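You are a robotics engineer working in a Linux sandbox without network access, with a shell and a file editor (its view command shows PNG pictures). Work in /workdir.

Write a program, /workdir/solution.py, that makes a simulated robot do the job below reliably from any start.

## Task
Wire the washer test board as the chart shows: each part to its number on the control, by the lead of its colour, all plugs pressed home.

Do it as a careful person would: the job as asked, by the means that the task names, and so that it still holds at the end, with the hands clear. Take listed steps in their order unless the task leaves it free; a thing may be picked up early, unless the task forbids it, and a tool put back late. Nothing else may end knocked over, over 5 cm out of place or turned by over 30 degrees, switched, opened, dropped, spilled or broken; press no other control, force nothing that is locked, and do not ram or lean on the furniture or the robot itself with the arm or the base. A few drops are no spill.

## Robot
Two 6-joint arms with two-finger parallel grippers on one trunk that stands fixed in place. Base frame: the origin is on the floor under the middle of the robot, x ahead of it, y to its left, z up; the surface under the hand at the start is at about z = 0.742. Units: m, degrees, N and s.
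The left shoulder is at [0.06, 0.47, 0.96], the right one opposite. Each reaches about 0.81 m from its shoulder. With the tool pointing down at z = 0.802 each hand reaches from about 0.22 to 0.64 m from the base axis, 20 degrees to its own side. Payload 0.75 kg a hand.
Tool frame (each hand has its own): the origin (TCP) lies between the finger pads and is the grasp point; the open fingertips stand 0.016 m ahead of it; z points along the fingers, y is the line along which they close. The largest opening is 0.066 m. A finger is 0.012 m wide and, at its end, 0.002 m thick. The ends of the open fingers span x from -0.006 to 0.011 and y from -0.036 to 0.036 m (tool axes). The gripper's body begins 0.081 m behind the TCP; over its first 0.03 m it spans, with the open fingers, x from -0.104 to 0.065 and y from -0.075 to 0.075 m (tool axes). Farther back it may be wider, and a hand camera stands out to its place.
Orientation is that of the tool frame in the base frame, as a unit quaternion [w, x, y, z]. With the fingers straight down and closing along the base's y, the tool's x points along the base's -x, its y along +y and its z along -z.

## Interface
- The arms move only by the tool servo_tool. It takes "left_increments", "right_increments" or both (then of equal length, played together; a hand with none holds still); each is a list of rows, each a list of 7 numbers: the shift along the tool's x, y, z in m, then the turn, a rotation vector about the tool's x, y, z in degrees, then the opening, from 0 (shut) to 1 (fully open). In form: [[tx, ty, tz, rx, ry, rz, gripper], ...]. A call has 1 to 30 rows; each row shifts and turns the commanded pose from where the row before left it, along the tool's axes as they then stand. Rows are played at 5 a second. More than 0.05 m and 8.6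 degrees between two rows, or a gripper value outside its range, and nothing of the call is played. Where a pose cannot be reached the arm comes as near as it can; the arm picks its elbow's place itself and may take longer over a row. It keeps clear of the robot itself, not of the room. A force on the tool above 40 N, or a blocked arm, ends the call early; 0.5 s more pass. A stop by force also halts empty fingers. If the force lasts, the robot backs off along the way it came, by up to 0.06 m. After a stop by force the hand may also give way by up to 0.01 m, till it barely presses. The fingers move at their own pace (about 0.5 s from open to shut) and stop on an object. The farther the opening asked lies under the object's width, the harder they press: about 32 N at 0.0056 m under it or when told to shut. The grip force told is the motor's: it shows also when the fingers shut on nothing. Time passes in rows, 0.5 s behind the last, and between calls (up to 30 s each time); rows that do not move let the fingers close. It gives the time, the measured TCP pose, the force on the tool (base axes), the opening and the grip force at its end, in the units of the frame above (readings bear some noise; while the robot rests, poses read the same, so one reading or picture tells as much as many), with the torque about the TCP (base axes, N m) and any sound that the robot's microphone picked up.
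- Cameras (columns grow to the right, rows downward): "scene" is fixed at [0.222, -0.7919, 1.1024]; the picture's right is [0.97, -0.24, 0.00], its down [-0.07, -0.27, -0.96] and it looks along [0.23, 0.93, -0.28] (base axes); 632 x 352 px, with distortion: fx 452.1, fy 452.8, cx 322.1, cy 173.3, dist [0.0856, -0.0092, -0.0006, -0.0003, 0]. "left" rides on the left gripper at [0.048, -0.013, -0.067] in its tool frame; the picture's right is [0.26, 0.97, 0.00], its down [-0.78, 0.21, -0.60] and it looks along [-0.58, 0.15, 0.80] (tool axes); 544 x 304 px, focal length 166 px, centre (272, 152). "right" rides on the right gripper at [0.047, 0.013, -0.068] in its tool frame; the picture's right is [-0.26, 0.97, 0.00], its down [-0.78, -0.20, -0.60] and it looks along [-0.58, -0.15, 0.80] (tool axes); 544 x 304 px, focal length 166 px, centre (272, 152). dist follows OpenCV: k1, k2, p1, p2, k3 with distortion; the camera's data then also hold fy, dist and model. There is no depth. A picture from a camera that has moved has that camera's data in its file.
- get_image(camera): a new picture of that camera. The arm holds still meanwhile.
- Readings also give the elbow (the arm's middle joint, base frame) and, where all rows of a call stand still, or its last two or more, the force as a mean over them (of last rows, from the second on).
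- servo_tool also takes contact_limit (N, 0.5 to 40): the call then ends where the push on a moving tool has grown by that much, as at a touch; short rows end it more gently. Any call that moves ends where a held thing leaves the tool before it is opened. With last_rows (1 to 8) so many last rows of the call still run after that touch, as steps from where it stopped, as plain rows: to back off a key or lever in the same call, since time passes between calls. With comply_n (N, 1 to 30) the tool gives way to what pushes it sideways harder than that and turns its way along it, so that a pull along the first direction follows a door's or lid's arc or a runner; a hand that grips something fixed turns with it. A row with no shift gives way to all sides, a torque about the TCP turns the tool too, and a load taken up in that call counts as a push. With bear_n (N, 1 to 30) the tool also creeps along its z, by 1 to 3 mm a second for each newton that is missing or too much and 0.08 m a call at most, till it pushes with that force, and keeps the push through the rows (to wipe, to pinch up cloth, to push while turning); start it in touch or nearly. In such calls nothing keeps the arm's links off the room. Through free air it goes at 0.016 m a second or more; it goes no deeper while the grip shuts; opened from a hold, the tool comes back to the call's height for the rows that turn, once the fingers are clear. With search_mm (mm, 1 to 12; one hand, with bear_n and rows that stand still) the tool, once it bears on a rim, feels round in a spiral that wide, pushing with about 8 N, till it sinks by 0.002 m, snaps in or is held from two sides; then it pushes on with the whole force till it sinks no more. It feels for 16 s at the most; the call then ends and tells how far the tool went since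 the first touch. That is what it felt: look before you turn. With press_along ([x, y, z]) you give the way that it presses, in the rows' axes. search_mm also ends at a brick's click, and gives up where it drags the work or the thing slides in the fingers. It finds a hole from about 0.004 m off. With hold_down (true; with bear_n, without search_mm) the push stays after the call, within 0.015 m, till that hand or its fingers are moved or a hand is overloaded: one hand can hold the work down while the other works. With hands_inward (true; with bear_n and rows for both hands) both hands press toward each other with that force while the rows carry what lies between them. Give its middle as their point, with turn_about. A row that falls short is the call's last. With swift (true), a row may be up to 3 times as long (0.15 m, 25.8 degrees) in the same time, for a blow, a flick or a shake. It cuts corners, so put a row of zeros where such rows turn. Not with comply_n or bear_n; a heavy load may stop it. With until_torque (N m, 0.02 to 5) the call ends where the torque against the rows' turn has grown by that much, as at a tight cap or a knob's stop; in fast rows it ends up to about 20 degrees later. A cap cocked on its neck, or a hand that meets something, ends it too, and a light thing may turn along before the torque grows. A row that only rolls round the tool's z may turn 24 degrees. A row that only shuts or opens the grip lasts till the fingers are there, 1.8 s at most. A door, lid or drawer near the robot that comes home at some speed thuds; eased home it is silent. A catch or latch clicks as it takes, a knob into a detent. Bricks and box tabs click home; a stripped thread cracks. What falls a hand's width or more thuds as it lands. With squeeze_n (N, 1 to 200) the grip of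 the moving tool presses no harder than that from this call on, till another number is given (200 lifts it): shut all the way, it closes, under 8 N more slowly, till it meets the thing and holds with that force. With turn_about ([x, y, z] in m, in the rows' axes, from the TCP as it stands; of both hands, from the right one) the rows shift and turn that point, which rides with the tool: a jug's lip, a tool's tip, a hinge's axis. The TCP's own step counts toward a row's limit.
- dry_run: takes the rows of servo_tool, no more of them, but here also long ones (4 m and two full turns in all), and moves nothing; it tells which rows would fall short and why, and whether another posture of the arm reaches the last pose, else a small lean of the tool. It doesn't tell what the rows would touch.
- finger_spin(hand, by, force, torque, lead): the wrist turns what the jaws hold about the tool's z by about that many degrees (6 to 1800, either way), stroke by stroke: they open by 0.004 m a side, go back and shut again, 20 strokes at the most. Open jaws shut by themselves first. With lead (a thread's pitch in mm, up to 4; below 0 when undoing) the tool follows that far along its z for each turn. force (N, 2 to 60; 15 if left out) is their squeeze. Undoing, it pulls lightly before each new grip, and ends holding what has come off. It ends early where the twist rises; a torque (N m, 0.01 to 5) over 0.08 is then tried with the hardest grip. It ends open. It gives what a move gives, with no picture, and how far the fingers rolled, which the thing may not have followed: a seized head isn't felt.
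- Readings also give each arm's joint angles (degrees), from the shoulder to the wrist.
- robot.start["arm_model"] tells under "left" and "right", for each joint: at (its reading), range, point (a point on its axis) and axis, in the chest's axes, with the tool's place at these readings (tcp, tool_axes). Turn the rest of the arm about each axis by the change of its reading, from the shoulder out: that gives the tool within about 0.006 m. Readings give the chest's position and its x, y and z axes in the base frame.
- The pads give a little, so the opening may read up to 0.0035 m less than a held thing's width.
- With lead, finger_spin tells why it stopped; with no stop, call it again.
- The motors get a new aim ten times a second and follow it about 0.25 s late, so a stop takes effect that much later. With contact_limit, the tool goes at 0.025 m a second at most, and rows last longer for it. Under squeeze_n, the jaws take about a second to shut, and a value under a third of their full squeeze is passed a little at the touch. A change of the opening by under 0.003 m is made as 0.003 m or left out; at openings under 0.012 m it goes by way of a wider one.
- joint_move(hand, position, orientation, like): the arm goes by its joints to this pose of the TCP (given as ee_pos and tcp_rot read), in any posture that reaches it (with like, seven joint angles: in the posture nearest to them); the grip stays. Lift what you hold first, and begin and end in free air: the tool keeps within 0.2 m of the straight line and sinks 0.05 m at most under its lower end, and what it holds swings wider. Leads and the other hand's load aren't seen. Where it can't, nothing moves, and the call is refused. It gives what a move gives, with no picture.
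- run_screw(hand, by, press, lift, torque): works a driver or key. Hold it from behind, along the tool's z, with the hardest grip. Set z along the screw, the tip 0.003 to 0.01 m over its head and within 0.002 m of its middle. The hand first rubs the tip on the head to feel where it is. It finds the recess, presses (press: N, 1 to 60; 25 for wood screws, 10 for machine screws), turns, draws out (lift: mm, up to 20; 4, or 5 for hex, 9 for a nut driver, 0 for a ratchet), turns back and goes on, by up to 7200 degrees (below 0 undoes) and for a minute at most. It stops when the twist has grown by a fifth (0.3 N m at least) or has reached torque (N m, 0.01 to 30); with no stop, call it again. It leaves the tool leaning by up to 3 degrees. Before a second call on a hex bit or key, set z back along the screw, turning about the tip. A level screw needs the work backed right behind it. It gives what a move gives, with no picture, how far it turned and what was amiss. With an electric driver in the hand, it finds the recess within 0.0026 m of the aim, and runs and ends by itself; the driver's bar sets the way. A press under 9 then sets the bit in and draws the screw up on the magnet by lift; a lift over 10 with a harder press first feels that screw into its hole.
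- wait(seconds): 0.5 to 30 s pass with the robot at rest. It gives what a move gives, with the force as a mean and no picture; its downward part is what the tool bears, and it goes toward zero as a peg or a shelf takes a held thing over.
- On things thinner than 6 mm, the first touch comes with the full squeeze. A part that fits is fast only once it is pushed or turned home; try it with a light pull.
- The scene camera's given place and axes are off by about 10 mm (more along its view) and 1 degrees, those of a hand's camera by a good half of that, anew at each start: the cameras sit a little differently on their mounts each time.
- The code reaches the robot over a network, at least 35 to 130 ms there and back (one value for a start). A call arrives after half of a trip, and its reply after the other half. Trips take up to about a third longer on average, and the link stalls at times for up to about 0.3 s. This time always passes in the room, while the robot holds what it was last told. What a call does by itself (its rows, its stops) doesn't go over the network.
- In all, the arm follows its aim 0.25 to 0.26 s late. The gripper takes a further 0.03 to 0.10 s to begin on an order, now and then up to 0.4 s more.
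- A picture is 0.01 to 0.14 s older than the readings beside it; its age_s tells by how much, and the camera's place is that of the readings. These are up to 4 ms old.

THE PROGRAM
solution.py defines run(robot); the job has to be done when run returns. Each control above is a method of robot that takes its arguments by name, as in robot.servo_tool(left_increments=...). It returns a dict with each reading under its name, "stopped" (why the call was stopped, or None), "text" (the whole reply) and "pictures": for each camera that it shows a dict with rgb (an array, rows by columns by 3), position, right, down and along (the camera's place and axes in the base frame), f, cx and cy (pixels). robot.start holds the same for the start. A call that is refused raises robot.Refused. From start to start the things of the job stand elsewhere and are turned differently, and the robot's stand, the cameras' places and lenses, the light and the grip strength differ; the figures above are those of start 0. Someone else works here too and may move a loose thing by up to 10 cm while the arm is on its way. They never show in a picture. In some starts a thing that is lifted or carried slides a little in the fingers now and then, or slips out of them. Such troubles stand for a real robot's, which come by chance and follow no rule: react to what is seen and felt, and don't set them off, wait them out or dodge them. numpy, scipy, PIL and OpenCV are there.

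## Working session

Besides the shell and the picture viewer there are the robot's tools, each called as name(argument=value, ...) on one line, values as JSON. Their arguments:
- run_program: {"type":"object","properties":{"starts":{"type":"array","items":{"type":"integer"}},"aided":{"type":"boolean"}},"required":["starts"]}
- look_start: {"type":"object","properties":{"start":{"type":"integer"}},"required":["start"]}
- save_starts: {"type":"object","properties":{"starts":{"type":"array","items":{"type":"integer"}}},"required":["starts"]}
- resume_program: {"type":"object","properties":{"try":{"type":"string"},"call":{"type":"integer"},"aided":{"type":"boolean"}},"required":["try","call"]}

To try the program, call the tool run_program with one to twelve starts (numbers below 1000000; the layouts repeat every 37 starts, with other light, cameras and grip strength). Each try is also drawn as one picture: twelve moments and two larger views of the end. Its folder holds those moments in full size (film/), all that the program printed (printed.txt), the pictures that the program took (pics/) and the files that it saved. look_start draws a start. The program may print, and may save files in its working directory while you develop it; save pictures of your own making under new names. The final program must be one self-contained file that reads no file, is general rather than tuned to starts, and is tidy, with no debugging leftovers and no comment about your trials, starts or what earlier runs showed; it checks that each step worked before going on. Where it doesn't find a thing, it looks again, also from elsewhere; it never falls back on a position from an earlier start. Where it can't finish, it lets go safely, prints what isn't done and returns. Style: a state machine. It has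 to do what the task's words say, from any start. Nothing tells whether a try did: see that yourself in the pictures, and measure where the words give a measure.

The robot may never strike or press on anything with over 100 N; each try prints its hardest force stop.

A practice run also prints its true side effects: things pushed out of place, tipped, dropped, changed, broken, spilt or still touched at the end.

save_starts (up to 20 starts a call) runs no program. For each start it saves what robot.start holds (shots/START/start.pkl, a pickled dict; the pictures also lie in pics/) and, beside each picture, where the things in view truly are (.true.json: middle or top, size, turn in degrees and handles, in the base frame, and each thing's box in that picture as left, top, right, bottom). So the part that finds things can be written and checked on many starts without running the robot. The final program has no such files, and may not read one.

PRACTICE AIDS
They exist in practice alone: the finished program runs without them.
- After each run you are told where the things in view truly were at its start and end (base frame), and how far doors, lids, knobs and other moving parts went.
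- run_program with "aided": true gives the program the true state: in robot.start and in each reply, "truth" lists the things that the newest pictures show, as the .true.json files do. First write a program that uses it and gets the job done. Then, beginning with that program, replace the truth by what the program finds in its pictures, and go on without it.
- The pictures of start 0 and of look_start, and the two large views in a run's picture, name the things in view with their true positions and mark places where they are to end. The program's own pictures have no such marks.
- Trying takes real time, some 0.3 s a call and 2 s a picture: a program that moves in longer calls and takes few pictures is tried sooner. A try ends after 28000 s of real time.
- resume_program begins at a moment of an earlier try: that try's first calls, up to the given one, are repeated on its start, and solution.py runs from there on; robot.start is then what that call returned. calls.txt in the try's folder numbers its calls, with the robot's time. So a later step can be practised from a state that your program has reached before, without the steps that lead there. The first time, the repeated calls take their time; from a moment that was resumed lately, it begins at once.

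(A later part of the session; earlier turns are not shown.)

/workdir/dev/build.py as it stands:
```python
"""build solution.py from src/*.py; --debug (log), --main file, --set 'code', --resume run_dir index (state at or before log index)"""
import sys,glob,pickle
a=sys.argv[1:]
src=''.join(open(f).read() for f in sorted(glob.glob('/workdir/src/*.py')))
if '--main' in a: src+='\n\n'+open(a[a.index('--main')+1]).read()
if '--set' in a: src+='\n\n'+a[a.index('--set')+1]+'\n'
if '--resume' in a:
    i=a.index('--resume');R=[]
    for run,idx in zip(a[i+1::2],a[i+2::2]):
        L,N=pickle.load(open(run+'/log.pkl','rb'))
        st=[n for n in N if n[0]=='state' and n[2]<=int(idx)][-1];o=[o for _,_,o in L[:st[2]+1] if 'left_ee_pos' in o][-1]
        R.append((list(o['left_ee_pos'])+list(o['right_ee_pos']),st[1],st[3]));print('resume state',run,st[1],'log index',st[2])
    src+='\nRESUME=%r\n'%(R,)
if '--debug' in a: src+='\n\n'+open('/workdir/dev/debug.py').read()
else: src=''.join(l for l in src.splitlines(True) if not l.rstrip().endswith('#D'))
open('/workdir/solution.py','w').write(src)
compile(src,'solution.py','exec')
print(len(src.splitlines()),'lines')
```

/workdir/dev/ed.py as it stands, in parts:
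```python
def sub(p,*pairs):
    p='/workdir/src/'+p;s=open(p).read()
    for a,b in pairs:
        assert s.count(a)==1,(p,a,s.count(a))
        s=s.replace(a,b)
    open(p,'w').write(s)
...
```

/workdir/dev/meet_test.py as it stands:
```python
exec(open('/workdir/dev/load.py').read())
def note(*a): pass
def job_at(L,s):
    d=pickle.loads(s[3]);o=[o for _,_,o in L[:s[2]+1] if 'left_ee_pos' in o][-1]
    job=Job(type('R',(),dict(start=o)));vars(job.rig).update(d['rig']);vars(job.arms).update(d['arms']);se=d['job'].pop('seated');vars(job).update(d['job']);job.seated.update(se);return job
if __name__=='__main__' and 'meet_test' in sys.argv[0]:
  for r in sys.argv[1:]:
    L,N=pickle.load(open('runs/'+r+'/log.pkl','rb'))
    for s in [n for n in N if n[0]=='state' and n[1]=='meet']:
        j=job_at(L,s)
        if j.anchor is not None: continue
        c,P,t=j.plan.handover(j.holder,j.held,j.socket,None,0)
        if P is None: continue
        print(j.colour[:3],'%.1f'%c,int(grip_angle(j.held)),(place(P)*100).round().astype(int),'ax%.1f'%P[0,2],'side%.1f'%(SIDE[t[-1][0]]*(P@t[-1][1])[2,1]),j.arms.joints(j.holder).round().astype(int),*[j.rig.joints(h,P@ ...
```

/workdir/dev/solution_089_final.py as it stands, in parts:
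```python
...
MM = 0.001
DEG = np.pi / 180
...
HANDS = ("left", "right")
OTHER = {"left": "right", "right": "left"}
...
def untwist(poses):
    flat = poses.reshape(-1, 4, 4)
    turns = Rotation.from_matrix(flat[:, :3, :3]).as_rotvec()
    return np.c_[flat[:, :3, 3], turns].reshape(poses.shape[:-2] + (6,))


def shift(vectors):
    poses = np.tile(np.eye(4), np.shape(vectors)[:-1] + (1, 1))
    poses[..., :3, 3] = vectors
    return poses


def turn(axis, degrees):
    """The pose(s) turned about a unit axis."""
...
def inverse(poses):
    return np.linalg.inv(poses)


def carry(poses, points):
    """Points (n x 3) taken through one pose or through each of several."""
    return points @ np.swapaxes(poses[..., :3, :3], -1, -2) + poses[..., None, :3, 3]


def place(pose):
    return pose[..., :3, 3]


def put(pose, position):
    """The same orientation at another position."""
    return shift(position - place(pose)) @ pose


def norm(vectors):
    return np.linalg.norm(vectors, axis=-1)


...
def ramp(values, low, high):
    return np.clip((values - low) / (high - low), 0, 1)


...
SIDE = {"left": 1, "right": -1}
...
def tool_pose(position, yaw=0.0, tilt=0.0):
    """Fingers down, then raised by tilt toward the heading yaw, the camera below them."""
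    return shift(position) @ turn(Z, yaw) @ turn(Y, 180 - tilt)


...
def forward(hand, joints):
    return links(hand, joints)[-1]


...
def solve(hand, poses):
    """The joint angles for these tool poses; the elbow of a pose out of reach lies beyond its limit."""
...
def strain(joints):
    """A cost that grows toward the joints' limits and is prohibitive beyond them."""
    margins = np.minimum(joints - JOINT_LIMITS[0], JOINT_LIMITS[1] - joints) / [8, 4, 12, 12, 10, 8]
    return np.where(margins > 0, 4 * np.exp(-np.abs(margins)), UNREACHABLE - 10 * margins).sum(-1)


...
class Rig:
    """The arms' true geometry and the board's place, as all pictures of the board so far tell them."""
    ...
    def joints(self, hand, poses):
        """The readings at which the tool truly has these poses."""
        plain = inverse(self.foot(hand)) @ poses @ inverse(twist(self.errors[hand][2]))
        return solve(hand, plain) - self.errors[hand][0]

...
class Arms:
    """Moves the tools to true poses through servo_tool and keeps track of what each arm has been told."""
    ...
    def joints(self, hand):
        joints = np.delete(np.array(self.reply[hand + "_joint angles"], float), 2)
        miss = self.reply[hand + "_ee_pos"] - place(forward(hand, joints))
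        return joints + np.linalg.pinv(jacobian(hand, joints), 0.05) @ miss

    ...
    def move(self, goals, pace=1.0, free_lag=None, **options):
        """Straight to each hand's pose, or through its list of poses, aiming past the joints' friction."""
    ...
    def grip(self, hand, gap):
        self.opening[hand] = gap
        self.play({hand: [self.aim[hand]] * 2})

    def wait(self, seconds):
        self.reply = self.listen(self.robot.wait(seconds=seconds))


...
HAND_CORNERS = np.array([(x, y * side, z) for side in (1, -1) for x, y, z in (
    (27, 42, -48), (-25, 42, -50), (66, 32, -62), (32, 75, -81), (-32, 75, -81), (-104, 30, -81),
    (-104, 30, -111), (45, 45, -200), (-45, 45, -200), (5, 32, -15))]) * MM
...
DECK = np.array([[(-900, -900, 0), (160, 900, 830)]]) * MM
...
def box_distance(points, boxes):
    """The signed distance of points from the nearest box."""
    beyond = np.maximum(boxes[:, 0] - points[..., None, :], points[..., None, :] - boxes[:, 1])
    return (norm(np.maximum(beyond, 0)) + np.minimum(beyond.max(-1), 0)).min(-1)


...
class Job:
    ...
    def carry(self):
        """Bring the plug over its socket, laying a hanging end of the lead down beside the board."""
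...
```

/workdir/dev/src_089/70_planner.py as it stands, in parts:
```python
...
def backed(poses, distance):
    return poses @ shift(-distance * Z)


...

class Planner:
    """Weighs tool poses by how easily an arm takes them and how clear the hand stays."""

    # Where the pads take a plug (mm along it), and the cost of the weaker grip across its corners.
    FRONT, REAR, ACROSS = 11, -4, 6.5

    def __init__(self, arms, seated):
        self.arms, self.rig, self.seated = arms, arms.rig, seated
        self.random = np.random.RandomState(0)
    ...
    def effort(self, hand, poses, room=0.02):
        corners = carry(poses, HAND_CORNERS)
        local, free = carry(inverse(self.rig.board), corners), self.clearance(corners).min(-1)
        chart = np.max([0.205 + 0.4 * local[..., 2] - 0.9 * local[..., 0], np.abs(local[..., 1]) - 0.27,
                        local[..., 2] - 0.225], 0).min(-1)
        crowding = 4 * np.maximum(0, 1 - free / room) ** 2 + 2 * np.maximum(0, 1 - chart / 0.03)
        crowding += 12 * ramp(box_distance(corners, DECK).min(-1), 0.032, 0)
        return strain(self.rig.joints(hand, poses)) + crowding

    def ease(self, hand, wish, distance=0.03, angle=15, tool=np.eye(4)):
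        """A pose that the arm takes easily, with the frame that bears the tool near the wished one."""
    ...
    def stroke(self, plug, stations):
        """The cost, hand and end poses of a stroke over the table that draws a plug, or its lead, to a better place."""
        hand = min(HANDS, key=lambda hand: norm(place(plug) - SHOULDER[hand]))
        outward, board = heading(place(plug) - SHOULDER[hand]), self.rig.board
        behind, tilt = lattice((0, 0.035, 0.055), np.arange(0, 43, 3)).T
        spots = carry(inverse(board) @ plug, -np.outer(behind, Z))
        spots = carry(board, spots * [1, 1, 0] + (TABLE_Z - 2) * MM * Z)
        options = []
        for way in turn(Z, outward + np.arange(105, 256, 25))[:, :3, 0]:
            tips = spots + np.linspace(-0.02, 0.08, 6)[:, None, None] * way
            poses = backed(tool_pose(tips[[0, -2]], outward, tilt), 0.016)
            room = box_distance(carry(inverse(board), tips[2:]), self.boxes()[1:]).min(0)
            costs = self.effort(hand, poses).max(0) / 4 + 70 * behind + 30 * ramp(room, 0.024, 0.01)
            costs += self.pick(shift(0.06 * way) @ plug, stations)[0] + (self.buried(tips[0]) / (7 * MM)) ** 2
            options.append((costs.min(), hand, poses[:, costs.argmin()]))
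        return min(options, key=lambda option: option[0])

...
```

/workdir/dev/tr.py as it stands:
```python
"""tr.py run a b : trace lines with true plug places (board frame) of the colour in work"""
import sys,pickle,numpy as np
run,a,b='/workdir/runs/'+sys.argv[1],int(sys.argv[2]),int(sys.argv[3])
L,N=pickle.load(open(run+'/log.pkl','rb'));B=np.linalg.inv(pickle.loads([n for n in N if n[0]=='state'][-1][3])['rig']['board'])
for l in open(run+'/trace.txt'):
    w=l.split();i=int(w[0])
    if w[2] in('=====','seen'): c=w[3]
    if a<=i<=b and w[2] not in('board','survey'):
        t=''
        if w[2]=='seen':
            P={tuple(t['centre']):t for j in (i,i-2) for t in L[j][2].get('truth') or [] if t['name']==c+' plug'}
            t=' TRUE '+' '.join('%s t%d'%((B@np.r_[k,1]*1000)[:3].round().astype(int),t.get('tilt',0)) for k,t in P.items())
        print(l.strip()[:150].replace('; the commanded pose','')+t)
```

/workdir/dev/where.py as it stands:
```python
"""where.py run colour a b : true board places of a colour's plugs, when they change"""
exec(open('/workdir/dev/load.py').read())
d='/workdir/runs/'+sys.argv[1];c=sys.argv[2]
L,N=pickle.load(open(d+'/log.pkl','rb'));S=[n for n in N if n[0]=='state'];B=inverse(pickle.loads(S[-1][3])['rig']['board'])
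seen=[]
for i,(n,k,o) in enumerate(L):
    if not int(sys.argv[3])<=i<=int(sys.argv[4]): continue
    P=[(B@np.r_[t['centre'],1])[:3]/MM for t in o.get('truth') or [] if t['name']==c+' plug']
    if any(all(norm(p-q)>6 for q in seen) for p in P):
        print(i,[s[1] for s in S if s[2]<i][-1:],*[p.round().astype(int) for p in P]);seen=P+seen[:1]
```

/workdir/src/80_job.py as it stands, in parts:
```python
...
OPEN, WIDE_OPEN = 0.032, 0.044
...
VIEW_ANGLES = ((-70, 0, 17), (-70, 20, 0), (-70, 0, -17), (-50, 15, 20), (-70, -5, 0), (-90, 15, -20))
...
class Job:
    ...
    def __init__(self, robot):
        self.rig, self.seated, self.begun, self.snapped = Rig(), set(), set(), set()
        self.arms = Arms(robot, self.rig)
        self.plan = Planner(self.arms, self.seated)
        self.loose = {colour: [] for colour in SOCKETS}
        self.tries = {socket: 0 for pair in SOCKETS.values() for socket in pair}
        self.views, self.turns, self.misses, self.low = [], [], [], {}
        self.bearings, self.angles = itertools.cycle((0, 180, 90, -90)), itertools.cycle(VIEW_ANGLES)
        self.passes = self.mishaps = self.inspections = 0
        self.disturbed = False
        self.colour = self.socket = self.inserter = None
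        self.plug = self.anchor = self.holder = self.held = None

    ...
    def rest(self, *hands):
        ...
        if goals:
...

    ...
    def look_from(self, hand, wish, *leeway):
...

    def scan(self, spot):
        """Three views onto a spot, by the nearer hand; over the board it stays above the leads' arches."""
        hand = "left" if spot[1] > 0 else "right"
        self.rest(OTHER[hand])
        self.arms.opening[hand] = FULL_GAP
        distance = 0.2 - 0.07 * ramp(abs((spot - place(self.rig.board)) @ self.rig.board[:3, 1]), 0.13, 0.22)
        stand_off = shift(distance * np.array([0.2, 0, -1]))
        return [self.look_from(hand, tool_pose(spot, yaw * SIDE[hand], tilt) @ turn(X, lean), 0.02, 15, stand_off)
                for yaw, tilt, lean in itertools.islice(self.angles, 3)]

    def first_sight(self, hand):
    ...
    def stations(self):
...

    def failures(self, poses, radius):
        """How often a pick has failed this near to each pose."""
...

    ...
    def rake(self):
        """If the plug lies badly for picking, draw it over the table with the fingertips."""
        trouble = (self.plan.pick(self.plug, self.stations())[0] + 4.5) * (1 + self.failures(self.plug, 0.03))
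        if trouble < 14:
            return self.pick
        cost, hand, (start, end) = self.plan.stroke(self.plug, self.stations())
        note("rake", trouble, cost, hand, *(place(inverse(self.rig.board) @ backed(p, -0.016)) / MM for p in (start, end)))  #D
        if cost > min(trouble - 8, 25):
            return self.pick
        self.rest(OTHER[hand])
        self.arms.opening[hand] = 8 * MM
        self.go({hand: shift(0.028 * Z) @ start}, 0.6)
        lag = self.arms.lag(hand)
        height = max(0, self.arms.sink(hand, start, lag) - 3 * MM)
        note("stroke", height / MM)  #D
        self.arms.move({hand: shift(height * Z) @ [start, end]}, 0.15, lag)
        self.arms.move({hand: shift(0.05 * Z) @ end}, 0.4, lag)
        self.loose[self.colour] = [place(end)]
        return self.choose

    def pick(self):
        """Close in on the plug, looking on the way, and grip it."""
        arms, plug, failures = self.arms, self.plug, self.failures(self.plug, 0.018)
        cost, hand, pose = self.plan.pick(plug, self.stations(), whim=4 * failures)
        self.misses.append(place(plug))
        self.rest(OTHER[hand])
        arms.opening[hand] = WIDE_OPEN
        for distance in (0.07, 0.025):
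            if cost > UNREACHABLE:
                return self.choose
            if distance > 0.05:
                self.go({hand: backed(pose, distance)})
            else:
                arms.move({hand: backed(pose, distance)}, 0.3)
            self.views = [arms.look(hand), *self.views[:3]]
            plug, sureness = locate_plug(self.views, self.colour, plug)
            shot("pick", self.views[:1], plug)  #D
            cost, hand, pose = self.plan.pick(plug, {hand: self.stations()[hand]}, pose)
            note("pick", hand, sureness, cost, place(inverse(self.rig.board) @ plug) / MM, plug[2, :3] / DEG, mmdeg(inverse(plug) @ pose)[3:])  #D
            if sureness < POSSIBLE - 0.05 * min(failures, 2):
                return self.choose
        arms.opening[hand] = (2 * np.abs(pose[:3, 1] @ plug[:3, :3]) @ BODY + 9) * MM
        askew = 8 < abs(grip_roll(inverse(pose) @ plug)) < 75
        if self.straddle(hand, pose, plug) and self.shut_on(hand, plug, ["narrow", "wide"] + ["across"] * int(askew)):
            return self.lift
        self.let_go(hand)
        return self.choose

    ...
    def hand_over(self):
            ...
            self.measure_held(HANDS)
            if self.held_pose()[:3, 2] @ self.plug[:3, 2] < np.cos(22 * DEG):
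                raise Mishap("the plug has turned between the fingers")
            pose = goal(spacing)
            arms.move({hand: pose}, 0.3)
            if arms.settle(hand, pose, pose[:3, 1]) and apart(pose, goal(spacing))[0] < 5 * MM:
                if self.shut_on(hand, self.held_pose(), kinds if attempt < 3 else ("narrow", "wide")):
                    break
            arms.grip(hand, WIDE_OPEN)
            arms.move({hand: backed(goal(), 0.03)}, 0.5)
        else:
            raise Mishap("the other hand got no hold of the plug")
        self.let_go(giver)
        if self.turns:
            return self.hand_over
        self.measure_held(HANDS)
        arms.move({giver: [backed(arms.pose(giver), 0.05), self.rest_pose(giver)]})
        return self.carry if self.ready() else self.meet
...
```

```bash
cd /workdir && (python3 dev/tr.py 091_start3067 272 306; echo; python3 dev/tr.py 091_start3067 338 373; echo;  python3 dev/tr.py 091_start3067 634 664; echo; python3 dev/tr.py 091_start3067 807 920) | cut -c1-150; python3 dev/where.py 091_start3067 red 630 900;python3 dev/where.py 091_start3067 blue 280 1030
```

```text
273 t489 held left right 0.682 128 [7.1 12.9] 49.2 moved -0.142 [0.4 0.0] -0.63
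278 t505 held left 0.699 79.5 [6.4 13.1] 53.5 moved -0.0859 [-0.7 0.2] 4.31
283 t510 hover [0.2 1.1 -2.0 -0.2 0.1 0.0] [54 61 49 -57 52 89]
284 t511 pressed 2 False [-0.8 -2.2 0.1 1.0 -0.3 0.1] [0.2 -1.4 2.4]
285 t513 pressed 9 False [-0.3 -2.1 0.7 0.6 -0.6 -0.0] [-3.5 4.8 10.0]
286 t515 pressed 9 False [-0.7 -3.3 0.6 0.3 -0.8 0.1] [3.6 -4.8 10.0]
289 t535 STOP stopped in row 1 (left hand): the force on the tool changed by as much as was asked now lies on the row's line, as f
289 t535 pressed 9 search False [-5.9 0.5 5.3 2.6 -3.0 0.9] [-2.4 4.1 -0.4]
290 t535 held left 0.625 63.7 [4.9 11.5] 59.7 moved -0.145 [-1.5 -1.6] 6.2
291 t539 pressed 12 False [-6.4 -0.3 3.7 0.5 6.0 -0.2] [-4.2 8.0 9.5]
292 t542 pressed 16 False [-6.1 -0.0 4.1 0.7 5.6 -0.4] [3.1 -4.7 10.7]
293 t546 pressed 20 False [-6.4 -0.4 4.4 0.6 5.7 -0.2] [-2.8 3.5 17.8]
294 t548 pressed 24 False [-6.5 -0.5 4.8 0.5 5.6 -0.3] [3.9 -7.8 18.1]
295 t552 pressed 28 False [-7.4 -1.0 5.9 0.2 5.6 0.1] [-2.0 7.4 24]
296 t555 pressed 20 False [-7.5 0.1 6.0 0.4 5.7 -0.4] [0.7 -2.6 17.2]
298 t558 held left 0.604 67.9 [4.0 10.1] 63.2 moved -0.19 [-1.0 -1.4] 3.45
300 t559 seat (134.7, -52) 2.81 0.328
304 t563 shut left 0 [8.2 0.7 14.7] 50.2 -0.148
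306 t572 ===== blue (134.7, -52) left

338 t621 pick left 0.467 13.1 [193 72 -36] [-39 -42 -0.1] [-117 -68 -68]
338 t621 ===== blue (134.7, -52) left
348 t634 shut left 16.9 [5.0 1.3 14.7] 25 -0.13
349 t637 pressed -20 False [-0.6 -0.5 7.7 0.0 0.1 -0.2] [-3.6 3.5 -9.2]
350 t640 pressed -26 False [-0.5 -0.4 7.4 0.0 0.1 -0.1] [-8.4 9.9 -14.8]
351 t643 pressed -32 False [-0.9 -0.5 6.9 -0.0 0.1 -0.0] [-9.6 10.7 -16.2]
352 t646 pressed -38 False [-2.1 -0.8 5.1 -0.1 -0.1 -0.1] [-5.3 4.6 -18.3]
353 t649 pressed -44 False [-2.3 -0.7 4.8 -0.1 -0.2 -0.1] [-8.4 9.3 -19.9]
354 t652 pressed -50 False [-2.3 -0.7 4.4 -0.2 -0.2 -0.0] [-10.9 12.6 -25]
355 t655 pressed -56 False [-2.6 -1.1 3.9 -0.2 -0.2 0.0] [-8.5 9.3 -25]
358 t660 seat (0, 0) 2.63 0.761
363 t665 shut left 16.9 [5.2 -0.7 15.0] 29.9 0.109
364 t668 pressed 12 False [0.3 -0.2 7.2 -0.2 -0.5 0.4] [-4.2 1.8 17.2]
365 t671 pressed 16 False [0.5 -0.3 7.7 -0.3 -0.6 0.6] [0.9 -2.0 19.5]
366 t674 pressed 20 False [1.0 -0.5 10.0 -0.3 -0.7 0.7] [0.7 -1.4 24]
367 t677 pressed 24 False [1.0 -0.6 10.2 -0.4 -0.6 0.5] [-2.2 3.8 29]
368 t680 pressed 28 False [1.7 -0.4 11.5 -0.5 -0.6 0.5] [1.2 -1.0 29]
371 t684 seat (0, 0) -0.466 0.776
373 t693 ===== blue (134.7, -52) left

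634 t1144 held left right 0.701 127 [6.0 15.8] 28.3 moved -0.0974 [0.9 0.7] 0.919
639 t1161 held left 0.731 76.4 [5.5 16.4] 27.9 moved -0.165 [-0.4 0.6] -0.388
642 t1164 hover [0.4 0.9 -3.4 -0.0 -0.0 -0.6] [37 39 81 -27 40 62]
643 t1165 pressed 2 False [1.3 -0.6 1.9 0.0 0.2 -0.2] [-4.2 1.7 5.9]
644 t1166 pressed 9 False [1.4 -0.4 3.9 -0.2 0.2 0.2] [2.3 -1.0 10.3]
645 t1169 pressed 12 False [1.2 -0.6 7.1 -0.6 0.1 0.6] [-0.3 0.0 14.9]
646 t1172 pressed 16 True [1.2 -0.8 9.0 -0.6 -0.1 0.5] [-1.2 0.7 16.9]
647 t1174 pressed 20 True [1.2 -0.9 9.4 -0.8 -0.1 0.6] [0.7 -0.9 23]
650 t1178 seat (134.7, 104) 1.23 0.738
653 t1182 shut left 16.9 [5.0 -0.4 16.0] 20 -0.214
654 t1185 pressed 12 False [-0.9 -0.5 8.3 -0.0 -0.6 0.1] [-1.9 0.1 14.9]
655 t1188 pressed 16 False [-1.1 -0.9 9.0 -0.3 -0.7 0.3] [4.4 -3.1 17.5]
656 t1190 pressed 20 False [-1.1 -0.9 9.7 -0.3 -0.7 0.4] [-2.5 2.0 22]
657 t1193 pressed 24 False [-1.0 -0.9 9.9 -0.4 -0.7 0.4] [5.0 -2.9 25]
658 t1196 pressed 28 False [-1.3 -1.0 10.4 -0.4 -0.9 0.3] [5.0 -4.1 28]
659 t1199 pressed 20 False [-1.7 -1.2 10.5 -0.2 -1.0 0.6] [-7.2 4.5 26]
662 t1203 seat (134.7, 104) 1.74 0.692
664 t1212 ===== yellow (0, 144) left

808 t1444 held left 0.608 79.7 [5.2 9.6] 115 moved 89.8 [-2.1 -0.4] 2.24
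808 t1444 meet 6.34 [-67 -17.0 221] [-0.8 0.2 0.5] [77 27 104 -101 75 -104] [44 27 77 58 60 13.7] [33 25 92 80 70 50]
813 t1458 held left right 0.621 127 [4.8 10.3] 146 moved 90 [-0.4 0.7] 31.4
813 t1458 MISHAP hand_over the plug has turned between the fingers
816 t1464 no handover
823 t1489 seat (0, 0) 0.409 0.72
827 t1499 seat (0, 72) 0.326 0.662
831 t1509 seat (0, 144) 0.18 0.599
835 t1519 seat (134.7, 0) -0.32 0.795
839 t1529 seat (134.7, 52) -0.537 0.516
843 t1539 seat (134.7, 104) 1.98 0.168
845 t1540 seat (134.7, 104) 2.62 0.201
847 t1542 seat (134.7, 104) 6.61 0.15
852 t1555 seat (0, -144) 0.479 0.765
856 t1565 seat (0, -72) 0.0139 0.731
860 t1575 seat (134.7, -104) -0.533 0.63
861 t1582 inspected 8
861 t1582 ===== red (134.7, 104) left
866 t1590 seat (134.7, 104) 2.15 0.17
873 t1596 shut left 0 [3.5 0.1 14.3] 24.4 -0.258
875 t1605 ===== red (134.7, 104) left
881 t1612 seen red [51 77 -23 63] [58 74 -24 41] [52 76 -25 35] [51 78 -27 22] [53 77 -23 35] TRUE [ 9 68 15] t0 [ 59  74 -20] t91
887 t1620 seen red [52 76 -25 59] [53 76 -25 42] [56 74 -28 36] [57 74 -27 37] [51 78 -21 27] TRUE [ 9 68 15] t0 [ 59  74 -20] t91
889 t1627 pick left 0.632 1.72 [51 77 -23] [-43 -38 -0.6] [-122 -10.7 -122]
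891 t1630 pick left 0.667 1.48 [51 77 -23] [-43 -38 -1.5] [-122 -10.7 -122]
893 t1632 straddle 0 [2.6 -2.4 11.2]
895 t1635 straddle -0.018 [-5.9 2.7 11.8]
896 t1637 STOP stopped in row 7 (left hand): the force on the tool passed its limit at 40 N (the readings are from after the stop)
896 t1637 MISHAP pick stopped in row 7 (left hand): the force on the tool passed its limit at 40 N (the readings are from after the stop); the command
899 t1649 ===== red (134.7, 104) left
906 t1657 shut left 16.9 [4.3 -0.3 14.1] 29.8 0.356
907 t1660 pressed -20 False [-0.9 -0.1 8.4 0.1 -0.2 -0.5] [-8.1 5.0 -4.9]
908 t1663 pressed -26 False [-1.1 -0.3 8.3 0.1 -0.4 -0.4] [-8.7 6.6 -8.2]
909 t1666 pressed -32 False [-1.4 -0.2 7.9 0.1 -0.3 -0.2] [-7.6 4.8 -12.4]
910 t1669 pressed -38 False [-1.4 0.0 7.6 0.0 -0.3 -0.3] [-7.4 7.2 -17.0]
911 t1672 pressed -44 False [-1.9 -0.0 7.2 -0.0 -0.3 -0.1] [-11.1 9.7 -20]
912 t1674 pressed -50 False [-2.0 -0.1 7.0 -0.0 -0.3 -0.2] [-9.4 8.8 -24]
913 t1677 pressed -56 False [-2.2 -0.2 6.7 -0.1 -0.4 -0.2] [-8.2 3.6 -27]
916 t1682 seat (0, 72) 0.531 0.787
918 t1691 ===== red (134.7, 104) left
630 ['hand_over'] [ 9 68 15] [ 49  50 228]
636 ['carry'] [ 9 68 15] [143  99 196]
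638 ['carry'] [ 9 68 15] [144  99  53]
640 ['insert'] [ 9 68 15] [143 101  39]
641 ['insert'] [ 9 68 15] [141 100  28]
644 ['insert'] [ 9 68 15] [141 100  21]
656 ['check'] [ 9 68 15] [141 100  15]
809 ['meet'] [ 9 68 15] [98 83 73]
810 ['meet'] [ 9 68 15] [ 59  74 -20]
280 ['insert'] [ 8 -4 15] [143 -56  30]
282 ['insert'] [ 8 -3 15] [143 -54  24]
294 ['insert'] [ 8 -3 15] [147 -55  20]
299 ['check'] [ 9 -3 15] [194  18 -33]
321 ['rake'] [ 9 -3 15] [218  83 -32]
322 ['rake'] [ 9 -3 15] [211  79 -32]
323 ['find'] [ 9 -3 15] [202  70 -32]
441 ['rake'] [ 9 -4 15] [208  70 -31]
443 ['rake'] [ 9 -4 15] [234 122 -32]
444 ['rake'] [ 9 -4 15] [221 115 -32]
641 ['insert'] [ 9 -4 15] [216 112 -32]
646 ['insert'] [ 9 -4 15] [210 107 -32]
807 ['lift'] [ 9 -4 15] [206 140  14]
809 ['meet'] [ 9 -3 15] [ -1  23 200]
810 ['meet'] [ 9 -3 15] [-57 -17 226]
817 ['put_down'] [ 9 -4 15] [ 25 -58 152]
818 ['put_down'] [ 9 -4 15] [  65 -104   11]
819 ['put_down'] [ 9 -4 15] [  99 -120    5]
```

```bash
cd /workdir && cat > dev/m_deck2.py <<'EOF'
def run(robot):
    import pickle
    rig=Rig();arms=Arms(robot,rig);rnd=np.random.RandomState(1);R=[]
    for now in (0.066,0.03,0.008):
        arms.opening={h:now for h in HANDS}
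        arms.move({h:tool_pose([0.3,0.3*SIDE[h],0.95+now/2]) for h in HANDS});arms.wait(1);n=0
        while n<300:
            h=HANDS[n%2];p=np.array([rnd.uniform(.13,.28),SIDE[h]*rnd.uniform(0.0,.4),rnd.uniform(.745,.88)])
            T=tool_pose(p,rnd.uniform(-180,180),rnd.uniform(0,30))@turn(Z,rnd.uniform(-180,180))
            pts=np.vstack([HAND_CORNERS,[[0,.036,.016],[0,-.036,.016]]])
            if strain(solve(h,T))>10 or not -0.02<box_distance(carry(T,pts),DECK).min()<0.05: continue
            st=untwist(inverse(forward(h,arms.aim[h]))@T)/[1,1,1,DEG,DEG,DEG];ask=rnd.choice([0.066,0.008])
            o=robot.dry_run(**{h+'_increments':[st.tolist()+[float(ask/0.066)]]})
            R.append((h,T,now,ask,o['text']));n+=1
    pickle.dump(R,open('deck.pkl','wb'));print(len(R),sum('body' in r[-1] for r in R))
EOF
python3 dev/build.py --main dev/m_deck2.py
```

```text
1766 lines
```

run_program(starts=[3054], aided=true)

```text
start 3054: the program ran to its end; ended at 65 s after 906 calls; force stops 0; side effects: none; picture: runs/092_start3054/film.png
truly, at the start (base frame, m): yellow lead middle [0.404, 0.414, 0.733]; yellow plug middle [0.403, 0.308, 0.736], turned -167.0 degrees; yellow plug middle [0.45, 0.319, 0.736], turned -167.0 degrees; red plug middle [0.222, -0.189, 0.736], turned -16.0 degrees; blue lead middle [0.17, 0.433, 0.733]; blue plug middle [0.242, 0.355, 0.736], turned -150.0 degrees; green lead middle [0.497, -0.284, 0.733]; green plug middle [0.416, -0.216, 0.736], turned 37.0 degrees; green plug middle [0.454, -0.188, 0.736], turned 37.0 degrees; black lead middle [0.296, 0.42, 0.733]; black plug middle [0.298, 0.314, 0.736], turned -166.0 degrees; black plug middle [0.345, 0.325, 0.736], turned -166.0 degrees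; wiring chart middle [0.597, 0.028, 0.863], turned -91.0 degrees
truly, at the end (base frame, m): yellow lead middle [0.404, 0.414, 0.733]; yellow plug middle [0.403, 0.308, 0.736], turned -167.0 degrees; yellow plug middle [0.45, 0.319, 0.736], turned -167.0 degrees; red plug middle [0.222, -0.189, 0.736], turned -16.0 degrees; blue lead middle [0.17, 0.433, 0.733]; blue plug middle [0.242, 0.355, 0.736], turned -150.0 degrees; green lead middle [0.497, -0.284, 0.733]; green plug middle [0.416, -0.216, 0.736], turned 37.0 degrees; green plug middle [0.454, -0.188, 0.736], turned 37.0 degrees; black lead middle [0.296, 0.42, 0.733]; black plug middle [0.298, 0.314, 0.736], turned -166.0 degrees; black plug middle [0.345, 0.325, 0.736], turned -166.0 degrees; wiring chart middle [0.597, 0.028, 0.863], turned -91.0 degrees
900 284
```

```bash
cd /workdir && cp dev/solution_089_final.py solution.py; cat > /tmp/t8.py <<'EOF'
exec(open('/workdir/dev/meet_test.py').read())
R=pickle.load(open(sorted(glob.glob('runs/09*/deck.pkl'))[-1],'rb'))
T=np.array([r[1] for r in R]);now=np.array([r[2] for r in R]);ask=np.array([r[3] for r in R]);hit=np.array(['body' in r[4] for r in R])
print([r[4][-250:] for r in R if 'body' in r[4]][0])
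d0=box_distance(carry(T,HAND_CORNERS),DECK).min(1)/MM
def tips(g): return np.array([box_distance(carry(t,np.array([[.003,s*(w/2+.002),.016] for s in(1,-1)])),DECK).min() for t,w in zip(T,g)])/MM
bins=[-99,-10,0,5,10,15,20,25,30,35,40,200]
for name,d in (('old',d0),('+tips full',np.minimum(d0,tips(now*0+.066))),('+tips now',np.minimum(d0,tips(now))),('+tips ask',np.minimum(d0,tips(ask)))):
    print(name,*['%d:%d/%d'%(a,hit[(d>=a)&(d<b)].sum(),((d>=a)&(d<b)).sum()) for a,b in zip(bins,bins[1:])])
d=np.minimum(d0,tips(now*0+.066))
for g in (.066,.03,.008):
  for q in (.066,.008):
    m=(now==g)&(ask==q);print(g,q,*['%d:%d/%d'%(a,hit[m&(d>=a)&(d<b)].sum(),(m&(d>=a)&(d<b)).sum()) for a,b in zip(bins,bins[1:])])
EOF
python3 /tmp/t8.py
```

```text
left hand would fall short: row 1 (row 1: the arm would meet the robot's body; short by 0.032 m and 9.0 degrees; no clear posture reaches the last pose from here; it does with the tool turned by [25.0, 17.0, -3.0] degrees about the base axes)
old -99:53/60 -10:62/79 0:23/35 5:29/53 10:29/55 15:31/74 20:27/60 25:22/75 30:4/71 35:2/70 40:2/268
+tips full -99:92/109 -10:88/117 0:31/68 5:24/74 10:17/64 15:19/83 20:10/69 25:3/69 30:0/82 35:0/59 40:0/106
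+tips now -99:73/89 -10:93/116 0:29/50 5:28/75 10:25/70 15:23/75 20:9/69 25:3/70 30:1/86 35:0/65 40:0/135
+tips ask -99:78/93 -10:90/117 0:28/61 5:29/71 10:17/58 15:21/85 20:12/67 25:6/73 30:2/83 35:1/55 40:0/137
0.066 0.066 -99:11/16 -10:19/22 0:5/8 5:5/16 10:5/11 15:12/17 20:4/11 25:1/11 30:0/14 35:0/6 40:0/17
0.066 0.008 -99:15/18 -10:20/21 0:9/11 5:7/17 10:4/11 15:3/14 20:5/13 25:1/10 30:0/13 35:0/11 40:0/12
0.03 0.066 -99:14/19 -10:14/18 0:3/11 5:3/9 10:1/11 15:1/16 20:1/15 25:0/10 30:0/13 35:0/7 40:0/26
0.03 0.008 -99:21/24 -10:14/17 0:6/10 5:3/8 10:5/13 15:2/7 20:0/12 25:0/12 30:0/14 35:0/9 40:0/19
0.008 0.066 -99:11/11 -10:11/21 0:6/19 5:3/9 10:1/11 15:1/22 20:0/10 25:0/17 30:0/14 35:0/14 40:0/13
0.008 0.008 -99:20/21 -10:10/18 0:2/9 5:3/15 10:1/7 15:0/7 20:0/8 25:1/9 30:0/14 35:0/12 40:0/19
```

```bash
cd /workdir && cat >> /tmp/t8.py <<'EOF'
print()
from scipy.optimize import minimize
def pts(w): return np.array([(x,s*y,z) for s in(1,-1) for x,y,z in((4,w/2+2,16),(27,w/2+26,-48),(-25,w/2+26,-50),(66,32,-62),(32,75,-81),(-32,75,-81),(-104,30,-81),(-104,30,-111),(45,45,-200),(-45,45,-200))])*MM
P=np.array([carry(t,pts(w/MM)) for t,w in zip(T,now)])/MM
def dist(v):
    b=np.stack([P[...,0]-v[0],P[...,2]-v[1]],-1);return (norm(np.maximum(b,0))+np.minimum(b.max(-1),0)-np.tile(np.r_[0,v[2:]],2))
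def loss(v): d=dist(v).min(1);return np.logaddexp(0,np.where(hit,d,-d)/3).sum()+(v[2:]**2).sum()/300
f=minimize(loss,np.r_[175,833,np.zeros(9)],method='Powell');print(f.x.round(),f.fun);d=dist(f.x).min(1)
bins=[-99,-10,-5,0,5,10,15,20,200]
print(*['%d:%d/%d'%(a,hit[(d>=a)&(d<b)].sum(),((d>=a)&(d<b)).sum()) for a,b in zip(bins,bins[1:])])
print(np.bincount(dist(f.x).argmin(1)[hit]%10))
EOF
python3 /tmp/t8.py | tail -4
```

```text
[181. 828.   4. -15. -12. -10. -16. -11.  -0.  -0.  -0.] 355.0596704869299
-99:134/152 -10:52/70 -5:45/61 0:25/63 5:11/66 10:10/79 15:4/77 20:3/332
[198  63   5   8   1   2   7]
```

```bash
cd /workdir && cat > dev/m_deck2.py <<'EOF'
def run(robot):
    import pickle
    rig=Rig();arms=Arms(robot,rig);rnd=np.random.RandomState(1);R=[]
    for now in (0.044,0.03):
        arms.opening={h:now for h in HANDS}
        arms.move({h:tool_pose([0.36,0.25*SIDE[h],0.95+now/2]) for h in HANDS});arms.wait(1);n=0
        while n<400:
            h=HANDS[n%2];p=np.array([rnd.uniform(.18,.26),SIDE[h]*rnd.uniform(0.1,.35),rnd.uniform(.742,.785)])
            T=shift(p)@turn(Y,rnd.uniform(-3,22))@turn(X,rnd.uniform(-25,25))@tool_pose([0,0,0],rnd.choice([90,-90])+rnd.uniform(-50,50))
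            if strain(solve(h,T))>15 or box_distance(carry(T,HAND_CORNERS),DECK).min()>0.04: continue
            A=shift([0.1,0,0.05])@T
            if strain(solve(h,A))>15: continue
            W=forward(h,np.linspace(arms.aim[h],solve(h,A),5));W=np.array([*W,T])
            st=untwist(inverse(W[:-1])@W[1:])/[1,1,1,DEG,DEG,DEG]
            o=robot.dry_run(**{h+'_increments':[s+[now/0.066] for s in st.tolist()]})
            R.append((h,T,now,now,o['text']));n+=1
    pickle.dump(R,open('deck.pkl','wb'));print(len(R),sum('body' in r[-1] for r in R))
EOF
python3 dev/build.py --main dev/m_deck2.py
```

```text
1768 lines
```

run_program(starts=[3054], aided=true)

```text
start 3054: the program ran to its end; ended at 55 s after 804 calls; force stops 0; side effects: none; picture: runs/093_start3054/film.png
truly, at the start (base frame, m): yellow lead middle [0.404, 0.414, 0.733]; yellow plug middle [0.403, 0.308, 0.736], turned -167.0 degrees; yellow plug middle [0.45, 0.319, 0.736], turned -167.0 degrees; red plug middle [0.222, -0.189, 0.736], turned -16.0 degrees; blue lead middle [0.17, 0.433, 0.733]; blue plug middle [0.242, 0.355, 0.736], turned -150.0 degrees; green lead middle [0.497, -0.284, 0.733]; green plug middle [0.416, -0.216, 0.736], turned 37.0 degrees; green plug middle [0.454, -0.188, 0.736], turned 37.0 degrees; black lead middle [0.296, 0.42, 0.733]; black plug middle [0.298, 0.314, 0.736], turned -166.0 degrees; black plug middle [0.345, 0.325, 0.736], turned -166.0 degrees; wiring chart middle [0.597, 0.028, 0.863], turned -91.0 degrees
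truly, at the end (base frame, m): yellow lead middle [0.404, 0.414, 0.733]; yellow plug middle [0.403, 0.308, 0.736], turned -167.0 degrees; yellow plug middle [0.45, 0.319, 0.736], turned -167.0 degrees; red plug middle [0.222, -0.189, 0.736], turned -16.0 degrees; blue lead middle [0.17, 0.433, 0.733]; blue plug middle [0.242, 0.355, 0.736], turned -150.0 degrees; green lead middle [0.497, -0.284, 0.733]; green plug middle [0.416, -0.216, 0.736], turned 37.0 degrees; green plug middle [0.454, -0.188, 0.736], turned 37.0 degrees; black lead middle [0.296, 0.42, 0.733]; black plug middle [0.298, 0.314, 0.736], turned -166.0 degrees; black plug middle [0.345, 0.325, 0.736], turned -166.0 degrees; wiring chart middle [0.597, 0.028, 0.863], turned -91.0 degrees
800 432
```

```bash
cd /workdir && cp dev/solution_089_final.py solution.py; cat >> /tmp/t8.py <<'EOF'
C=carry(T,HAND_CORNERS);D=box_distance(C,DECK)/MM;D=np.minimum(D[:,:10],D[:,10:])
fin=D[:,[0,1,9]].min(1);body=D[:,2:9].min(1)
fb=[-99,10,15,20,25,30,35,45,200];bb=[-99,-5,0,5,10,15,20,25,30,200]
for g in (.044,.03):
    print(g,'rows: finger dist; cols: body dist',bb)
    for a,b in zip(fb,fb[1:]):
        print('%4d'%a,*['%6s'%('%d/%d'%(hit[m].sum(),m.sum())) for c,e in zip(bb,bb[1:]) for m in [(now==g)&(fin>=a)&(fin<b)&(body>=c)&(body<e)]])
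EOF
python3 /tmp/t8.py | tail -22
```

```text
[171. 841.   1.   4. -20.  -4.  -1. -13.  -2.  -0.  -0.] 110.83774634310592
-99:268/268 -10:76/76 -5:69/89 0:17/79 5:1/76 10:1/63 15:0/65 20:0/84
[ 14 161 168   1  33  43   9   3]
0.044 rows: finger dist; cols: body dist [-99, -5, 0, 5, 10, 15, 20, 25, 30, 200]
 -99  49/49  21/21  18/18  17/17  12/12  11/11    9/9    6/6    3/3
  10    5/5    4/4    2/2    6/6    2/2    3/3    0/0    1/1    5/5
  15    0/0    4/5    3/4    3/4    3/4    1/3    3/4    2/2    4/4
  20    2/2    0/0    2/4    4/7    1/2    0/6    1/3    0/2    0/4
  25    1/1    0/0    1/1    1/4    1/3    0/2    0/7    0/2    0/7
  30    1/1    0/0    0/1    1/4    0/6    0/6    0/1    0/8    0/7
  35    0/1    0/0    3/3    2/4    0/3    0/6   0/11    0/7   0/17
  45    0/0    0/0    0/0    0/0    0/3    0/8    0/2   0/15   0/25
0.03 rows: finger dist; cols: body dist [-99, -5, 0, 5, 10, 15, 20, 25, 30, 200]
 -99  43/43  22/22  22/22  23/23  21/21    9/9  10/10    4/4    6/6
  10    1/2    1/3    4/6    3/3    2/4    1/3    1/2    2/4    3/3
  15    3/3    0/1    1/1    3/5    2/6    0/2    0/1    0/1    0/5
  20    4/4    3/3    2/3    0/2    1/5    0/6    0/9    0/1    0/3
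  25    1/1    2/2    1/2    1/3    2/5    1/3    0/5    0/3    0/2
  30    0/0    1/1    3/5    1/1    0/5    0/3    0/2    0/4   0/10
  35    0/1    0/0    2/3    0/3    1/6    0/4    0/9    0/8   0/12
  45    0/0    0/0    1/1    0/0    0/1    0/4    0/5   0/12   0/23
```

```bash
cd /workdir && python3 - <<'EOF'
exec(open('dev/ed.py').read())
sub('70_planner.py',
('''class Planner:''','''def leaning_out(poses):
    """These tool poses, leaning away from the robot's deck where they lie near it."""
    return put(turn(Y, 22 * ramp(poses[..., 0, 3], 0.29, 0.22)) @ poses, place(poses))


def deck_cost(poses, margin=0.032):
    """A cost that grows as the hand comes nearer to the robot's deck than the margin."""
    return 375 * np.maximum(0, margin - box_distance(carry(poses, HAND_CORNERS), DECK).min(-1))


class Planner:'''),
('''        crowding += 12 * ramp(box_distance(corners, DECK).min(-1), 0.032, 0)
        return strain(self.rig.joints(hand, poses)) + crowding
''','''        return strain(self.rig.joints(hand, poses)) + crowding + deck_cost(poses, 0.012 + min(room, 0.036))
'''),
('''backed(tool_pose(tips[[0, -2]], outward, tilt), 0.016)''','''backed(leaning_out(tool_pose(tips[[0, -2]], outward, tilt)), 0.016)'''),
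('''            costs = self.effort(hand, poses).max(0) / 4 + 70 * behind + 30 * ramp(room, 0.024, 0.01)
''','''            costs = (self.effort(hand, poses) / 4 + deck_cost(poses, 0.022)).max(0)
            costs += 70 * behind + 30 * ramp(room, 0.024, 0.01)
'''))
sub('80_job.py',
('''        return [self.look_from(hand, tool_pose(spot, yaw * SIDE[hand], tilt) @ turn(X, lean), 0.02, 15, stand_off)
                for yaw, tilt, lean in itertools.islice(self.angles, 3)]
''','''        wishes = (tool_pose(spot, yaw * SIDE[hand], tilt) @ turn(X, lean)
                  for yaw, tilt, lean in itertools.islice(self.angles, 3))
        return [self.look_from(hand, leaning_out(wish), 0.02, 15, stand_off) for wish in wishes]
'''),
('''        self.disturbed = False
        self.colour''','''        self.disturbed, self.raked = False, np.zeros(3)
        self.colour'''),
('''        """If the plug lies badly for picking, draw it over the table with the fingertips."""
        trouble = (self.plan.pick(self.plug, self.stations())[0] + 4.5) * (1 + self.failures(self.plug, 0.03))
        if trouble < 14:
            return self.pick
''','''        """If the plug lies badly for picking, draw it over the table with the fingertips, unless that just failed."""
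        picking = self.plan.pick(self.plug, self.stations())[0]
        trouble = (picking + 4.5) * (1 + self.failures(self.plug, 0.03))
        unmoved, self.raked = norm(place(self.plug) - self.raked) < 8 * MM, np.zeros(3)
        if trouble < 14 or (unmoved and picking < 20):
            return self.pick
'''),
('''        self.rest(OTHER[hand])
        self.arms.opening[hand] = 8 * MM
''','''        self.raked = place(self.plug)
        self.rest(OTHER[hand])
        self.arms.grip(hand, 8 * MM)
'''),
('''        arms.opening[hand] = WIDE_OPEN
        for distance in (0.07, 0.025):''','''        arms.grip(hand, WIDE_OPEN)
        for distance in (0.07, 0.025):'''))
EOF
cat dev/load.py | head -8; cat > /tmp/t9.py <<'EOF'
exec(open('/workdir/dev/meet_test.py').read())
L,N=pickle.load(open('runs/091_start3054/log.pkl','rb'))
def margin(j,h,T,w):
    T=forward(h,j.rig.joints(h,T))
    pts=np.array([(x,s*y,z) for s in(1,-1) for x,y,z in((4,w/2+2,16),(27,w/2+26,-48),(-25,w/2+26,-50),(66,32,-62),(32,75,-81),(-32,75,-81),(-104,30,-81))])*MM
    return (box_distance(carry(T,pts),np.array([[(-900,-900,0),(171,900,841)]])*MM)/MM-np.tile([0,1,4,-20,-4,-1,-13],2)).min().round()
s=[n for n in N if n[0]=='state' and n[1]=='rake' and n[2]>450][0];j=job_at(L,s)
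c,h,P=j.plan.stroke(j.plug,j.stations());print(c,h,place(P).round(3),[margin(j,h,p,8) for p in P],j.rig.joints(h,P).round())
for h in HANDS:
  for x in (0.17,0.2,0.23,0.26,0.3):
   for y in (0.19,0.36):
    spot=np.array([x,y*SIDE[h],0.737]);out=[]
    for yaw,tilt,lean in VIEW_ANGLES:
        T=j.plan.ease(h,leaning_out(tool_pose(spot,yaw*SIDE[h],tilt)@turn(X,lean)),0.02,15,shift(0.13*np.array([0.2,0,-1])))
        cam=T@j.rig.mount[h];q=carry(inverse(cam),spot[None])[0]
        out.append('%3d/%.0f(%d,%d)'%(margin(j,h,T,66),strain(j.rig.joints(h,T)),*(q[:2]/q[2]*166)))
    print(h[0],x,y,*out)
EOF
python3 /tmp/t9.py
```

```text
"""dev helper: exec all src files into this namespace, plus drawing helpers"""
import glob,pickle,sys,time,json,os
sys.path.insert(0,'/workdir/dev')
for _f in sorted(glob.glob('/workdir/src/*.py')):
    exec(compile(open(_f).read(),_f,'exec'))
from mont import mont
np.set_printoptions(suppress=True,linewidth=220,precision=3)
def read_pose(d,h):
5.556930499620389 right [[ 0.208 -0.172  0.744]
 [ 0.237 -0.247  0.744]] [np.float64(9.0), np.float64(21.0)] [[ 54.  32. 115.  24.  46. -24.]
 [ 43.  27. 125.  19.  40. -32.]]
l 0.17 0.19  38/0(-7,-45)  13/1(-8,-47)  14/0(-7,-45)  26/0(-5,-48)  19/0(-7,-45)   9/1(-5,-44)
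l 0.17 0.36  38/0(-7,-45)  11/1(-7,-47)  20/1(-6,-49)  22/1(-7,-48)  29/0(-5,-48)  13/2(-9,-49)
l 0.2 0.19  68/0(-7,-45)  21/1(-5,-43)  14/0(-7,-45)  49/0(-6,-46)  43/0(-7,-45)  18/1(-5,-48)
l 0.2 0.36  67/0(-7,-45)  37/1(-8,-48)  19/1(-4,-46)  53/0(-5,-48)  43/0(-7,-45)  26/1(-10,-48)
l 0.23 0.19  92/0(-7,-45)  45/0(-5,-43)  29/0(-7,-45)  66/0(-7,-45)  65/0(-7,-45)  40/0(-7,-47)
l 0.23 0.36  91/0(-7,-45)  53/1(-6,-48)  39/1(-6,-45)  64/0(-7,-45)  65/0(-7,-45)  48/1(-10,-48)
l 0.26 0.19 103/0(-7,-45)  65/1(-7,-47)  38/0(-7,-45)  89/0(-5,-48)  75/0(-7,-45)  48/1(-6,-48)
l 0.26 0.36 102/0(-7,-45)  74/1(-7,-44)  57/1(-7,-47)  88/0(-5,-48)  74/0(-7,-45)  64/1(-9,-46)
l 0.3 0.19 123/0(-7,-45)  88/1(-7,-50)  48/0(-7,-45) 109/0(-5,-48)  94/0(-7,-45)  51/1(-9,-49)
l 0.3 0.36 122/0(-7,-45)  85/1(-6,-47)  72/1(-4,-49) 108/0(-5,-48) 103/0(-5,-48)  84/1(-11,-46)
r 0.17 0.19  14/0(7,-49)  10/1(7,-52)  40/0(7,-49)  13/0(8,-52)  19/0(7,-49)  51/0(7,-49)
r 0.17 0.36  12/1(9,-52)  18/1(10,-51)  42/0(7,-49)  15/2(8,-54)  28/0(9,-51)  52/0(7,-49)
r 0.2 0.19  14/0(7,-49)  38/0(9,-53)  70/0(7,-49)  13/0(8,-52)  43/0(7,-49)  81/0(7,-49)
r 0.2 0.36  24/1(5,-52)  42/1(12,-51)  72/0(7,-49)   9/1(6,-53)  46/0(7,-49)  82/0(7,-49)
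r 0.23 0.19  28/0(7,-49)  62/0(12,-51)  94/0(7,-49)  10/0(8,-52)  66/0(7,-49) 106/0(7,-49)
r 0.23 0.36  49/1(9,-51)  67/1(9,-51)  96/0(7,-49)  23/1(6,-53)  69/0(7,-49) 107/0(7,-49)
r 0.26 0.19  35/0(7,-49)  71/0(5,-52) 106/0(7,-49)  26/0(9,-53)  75/0(7,-49) 120/0(7,-49)
r 0.26 0.36  51/1(8,-52)  79/1(10,-52) 108/0(7,-49)  36/1(7,-51)  79/0(7,-49) 121/0(7,-49)
r 0.3 0.19  47/0(8,-50)  92/1(10,-47) 126/0(7,-49)  36/0(8,-51)  94/0(7,-49) 143/0(7,-49)
r 0.3 0.36  68/1(6,-52)  99/1(11,-53) 129/0(7,-49)  46/1(5,-54) 110/0(9,-51) 144/0(7,-49)
```

save_starts(starts=[3100,3101,3102,3103,3104,3105,3106,3107,3108,3109,3110,3111,3112,3113,3114,3115,3116,3117,3118,3119])

```text
shots/3100: start.pkl, pics/000_scene.true.json, pics/000_right.true.json, pics/000_left.true.json
shots/3101: start.pkl, pics/000_scene.true.json, pics/000_right.true.json, pics/000_left.true.json
shots/3102: start.pkl, pics/000_scene.true.json, pics/000_right.true.json, pics/000_left.true.json
shots/3103: start.pkl, pics/000_scene.true.json, pics/000_right.true.json, pics/000_left.true.json
shots/3104: start.pkl, pics/000_scene.true.json, pics/000_right.true.json, pics/000_left.true.json
shots/3105: start.pkl, pics/000_scene.true.json, pics/000_right.true.json, pics/000_left.true.json
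shots/3106: start.pkl, pics/000_scene.true.json, pics/000_right.true.json, pics/000_left.true.json
shots/3107: start.pkl, pics/000_scene.true.json, pics/000_right.true.json, pics/000_left.true.json
shots/3108: start.pkl, pics/000_scene.true.json, pics/000_right.true.json, pics/000_left.true.json
shots/3109: start.pkl, pics/000_scene.true.json, pics/000_right.true.json, pics/000_left.true.json
shots/3110: start.pkl, pics/000_scene.true.json, pics/000_right.true.json, pics/000_left.true.json
shots/3111: start.pkl, pics/000_scene.true.json, pics/000_right.true.json, pics/000_left.true.json
shots/3112: start.pkl, pics/000_scene.true.json, pics/000_right.true.json, pics/000_left.true.json
shots/3113: start.pkl, pics/000_scene.true.json, pics/000_right.true.json, pics/000_left.true.json
shots/3114: start.pkl, pics/000_scene.true.json, pics/000_right.true.json, pics/000_left.true.json
shots/3115: start.pkl, pics/000_scene.true.json, pics/000_right.true.json, pics/000_left.true.json
shots/3116: start.pkl, pics/000_scene.true.json, pics/000_right.true.json, pics/000_left.true.json
shots/3117: start.pkl, pics/000_scene.true.json, pics/000_right.true.json, pics/000_left.true.json
shots/3118: start.pkl, pics/000_scene.true.json, pics/000_right.true.json, pics/000_left.true.json
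shots/3119: start.pkl, pics/000_scene.true.json, pics/000_right.true.json, pics/000_left.true.json
```

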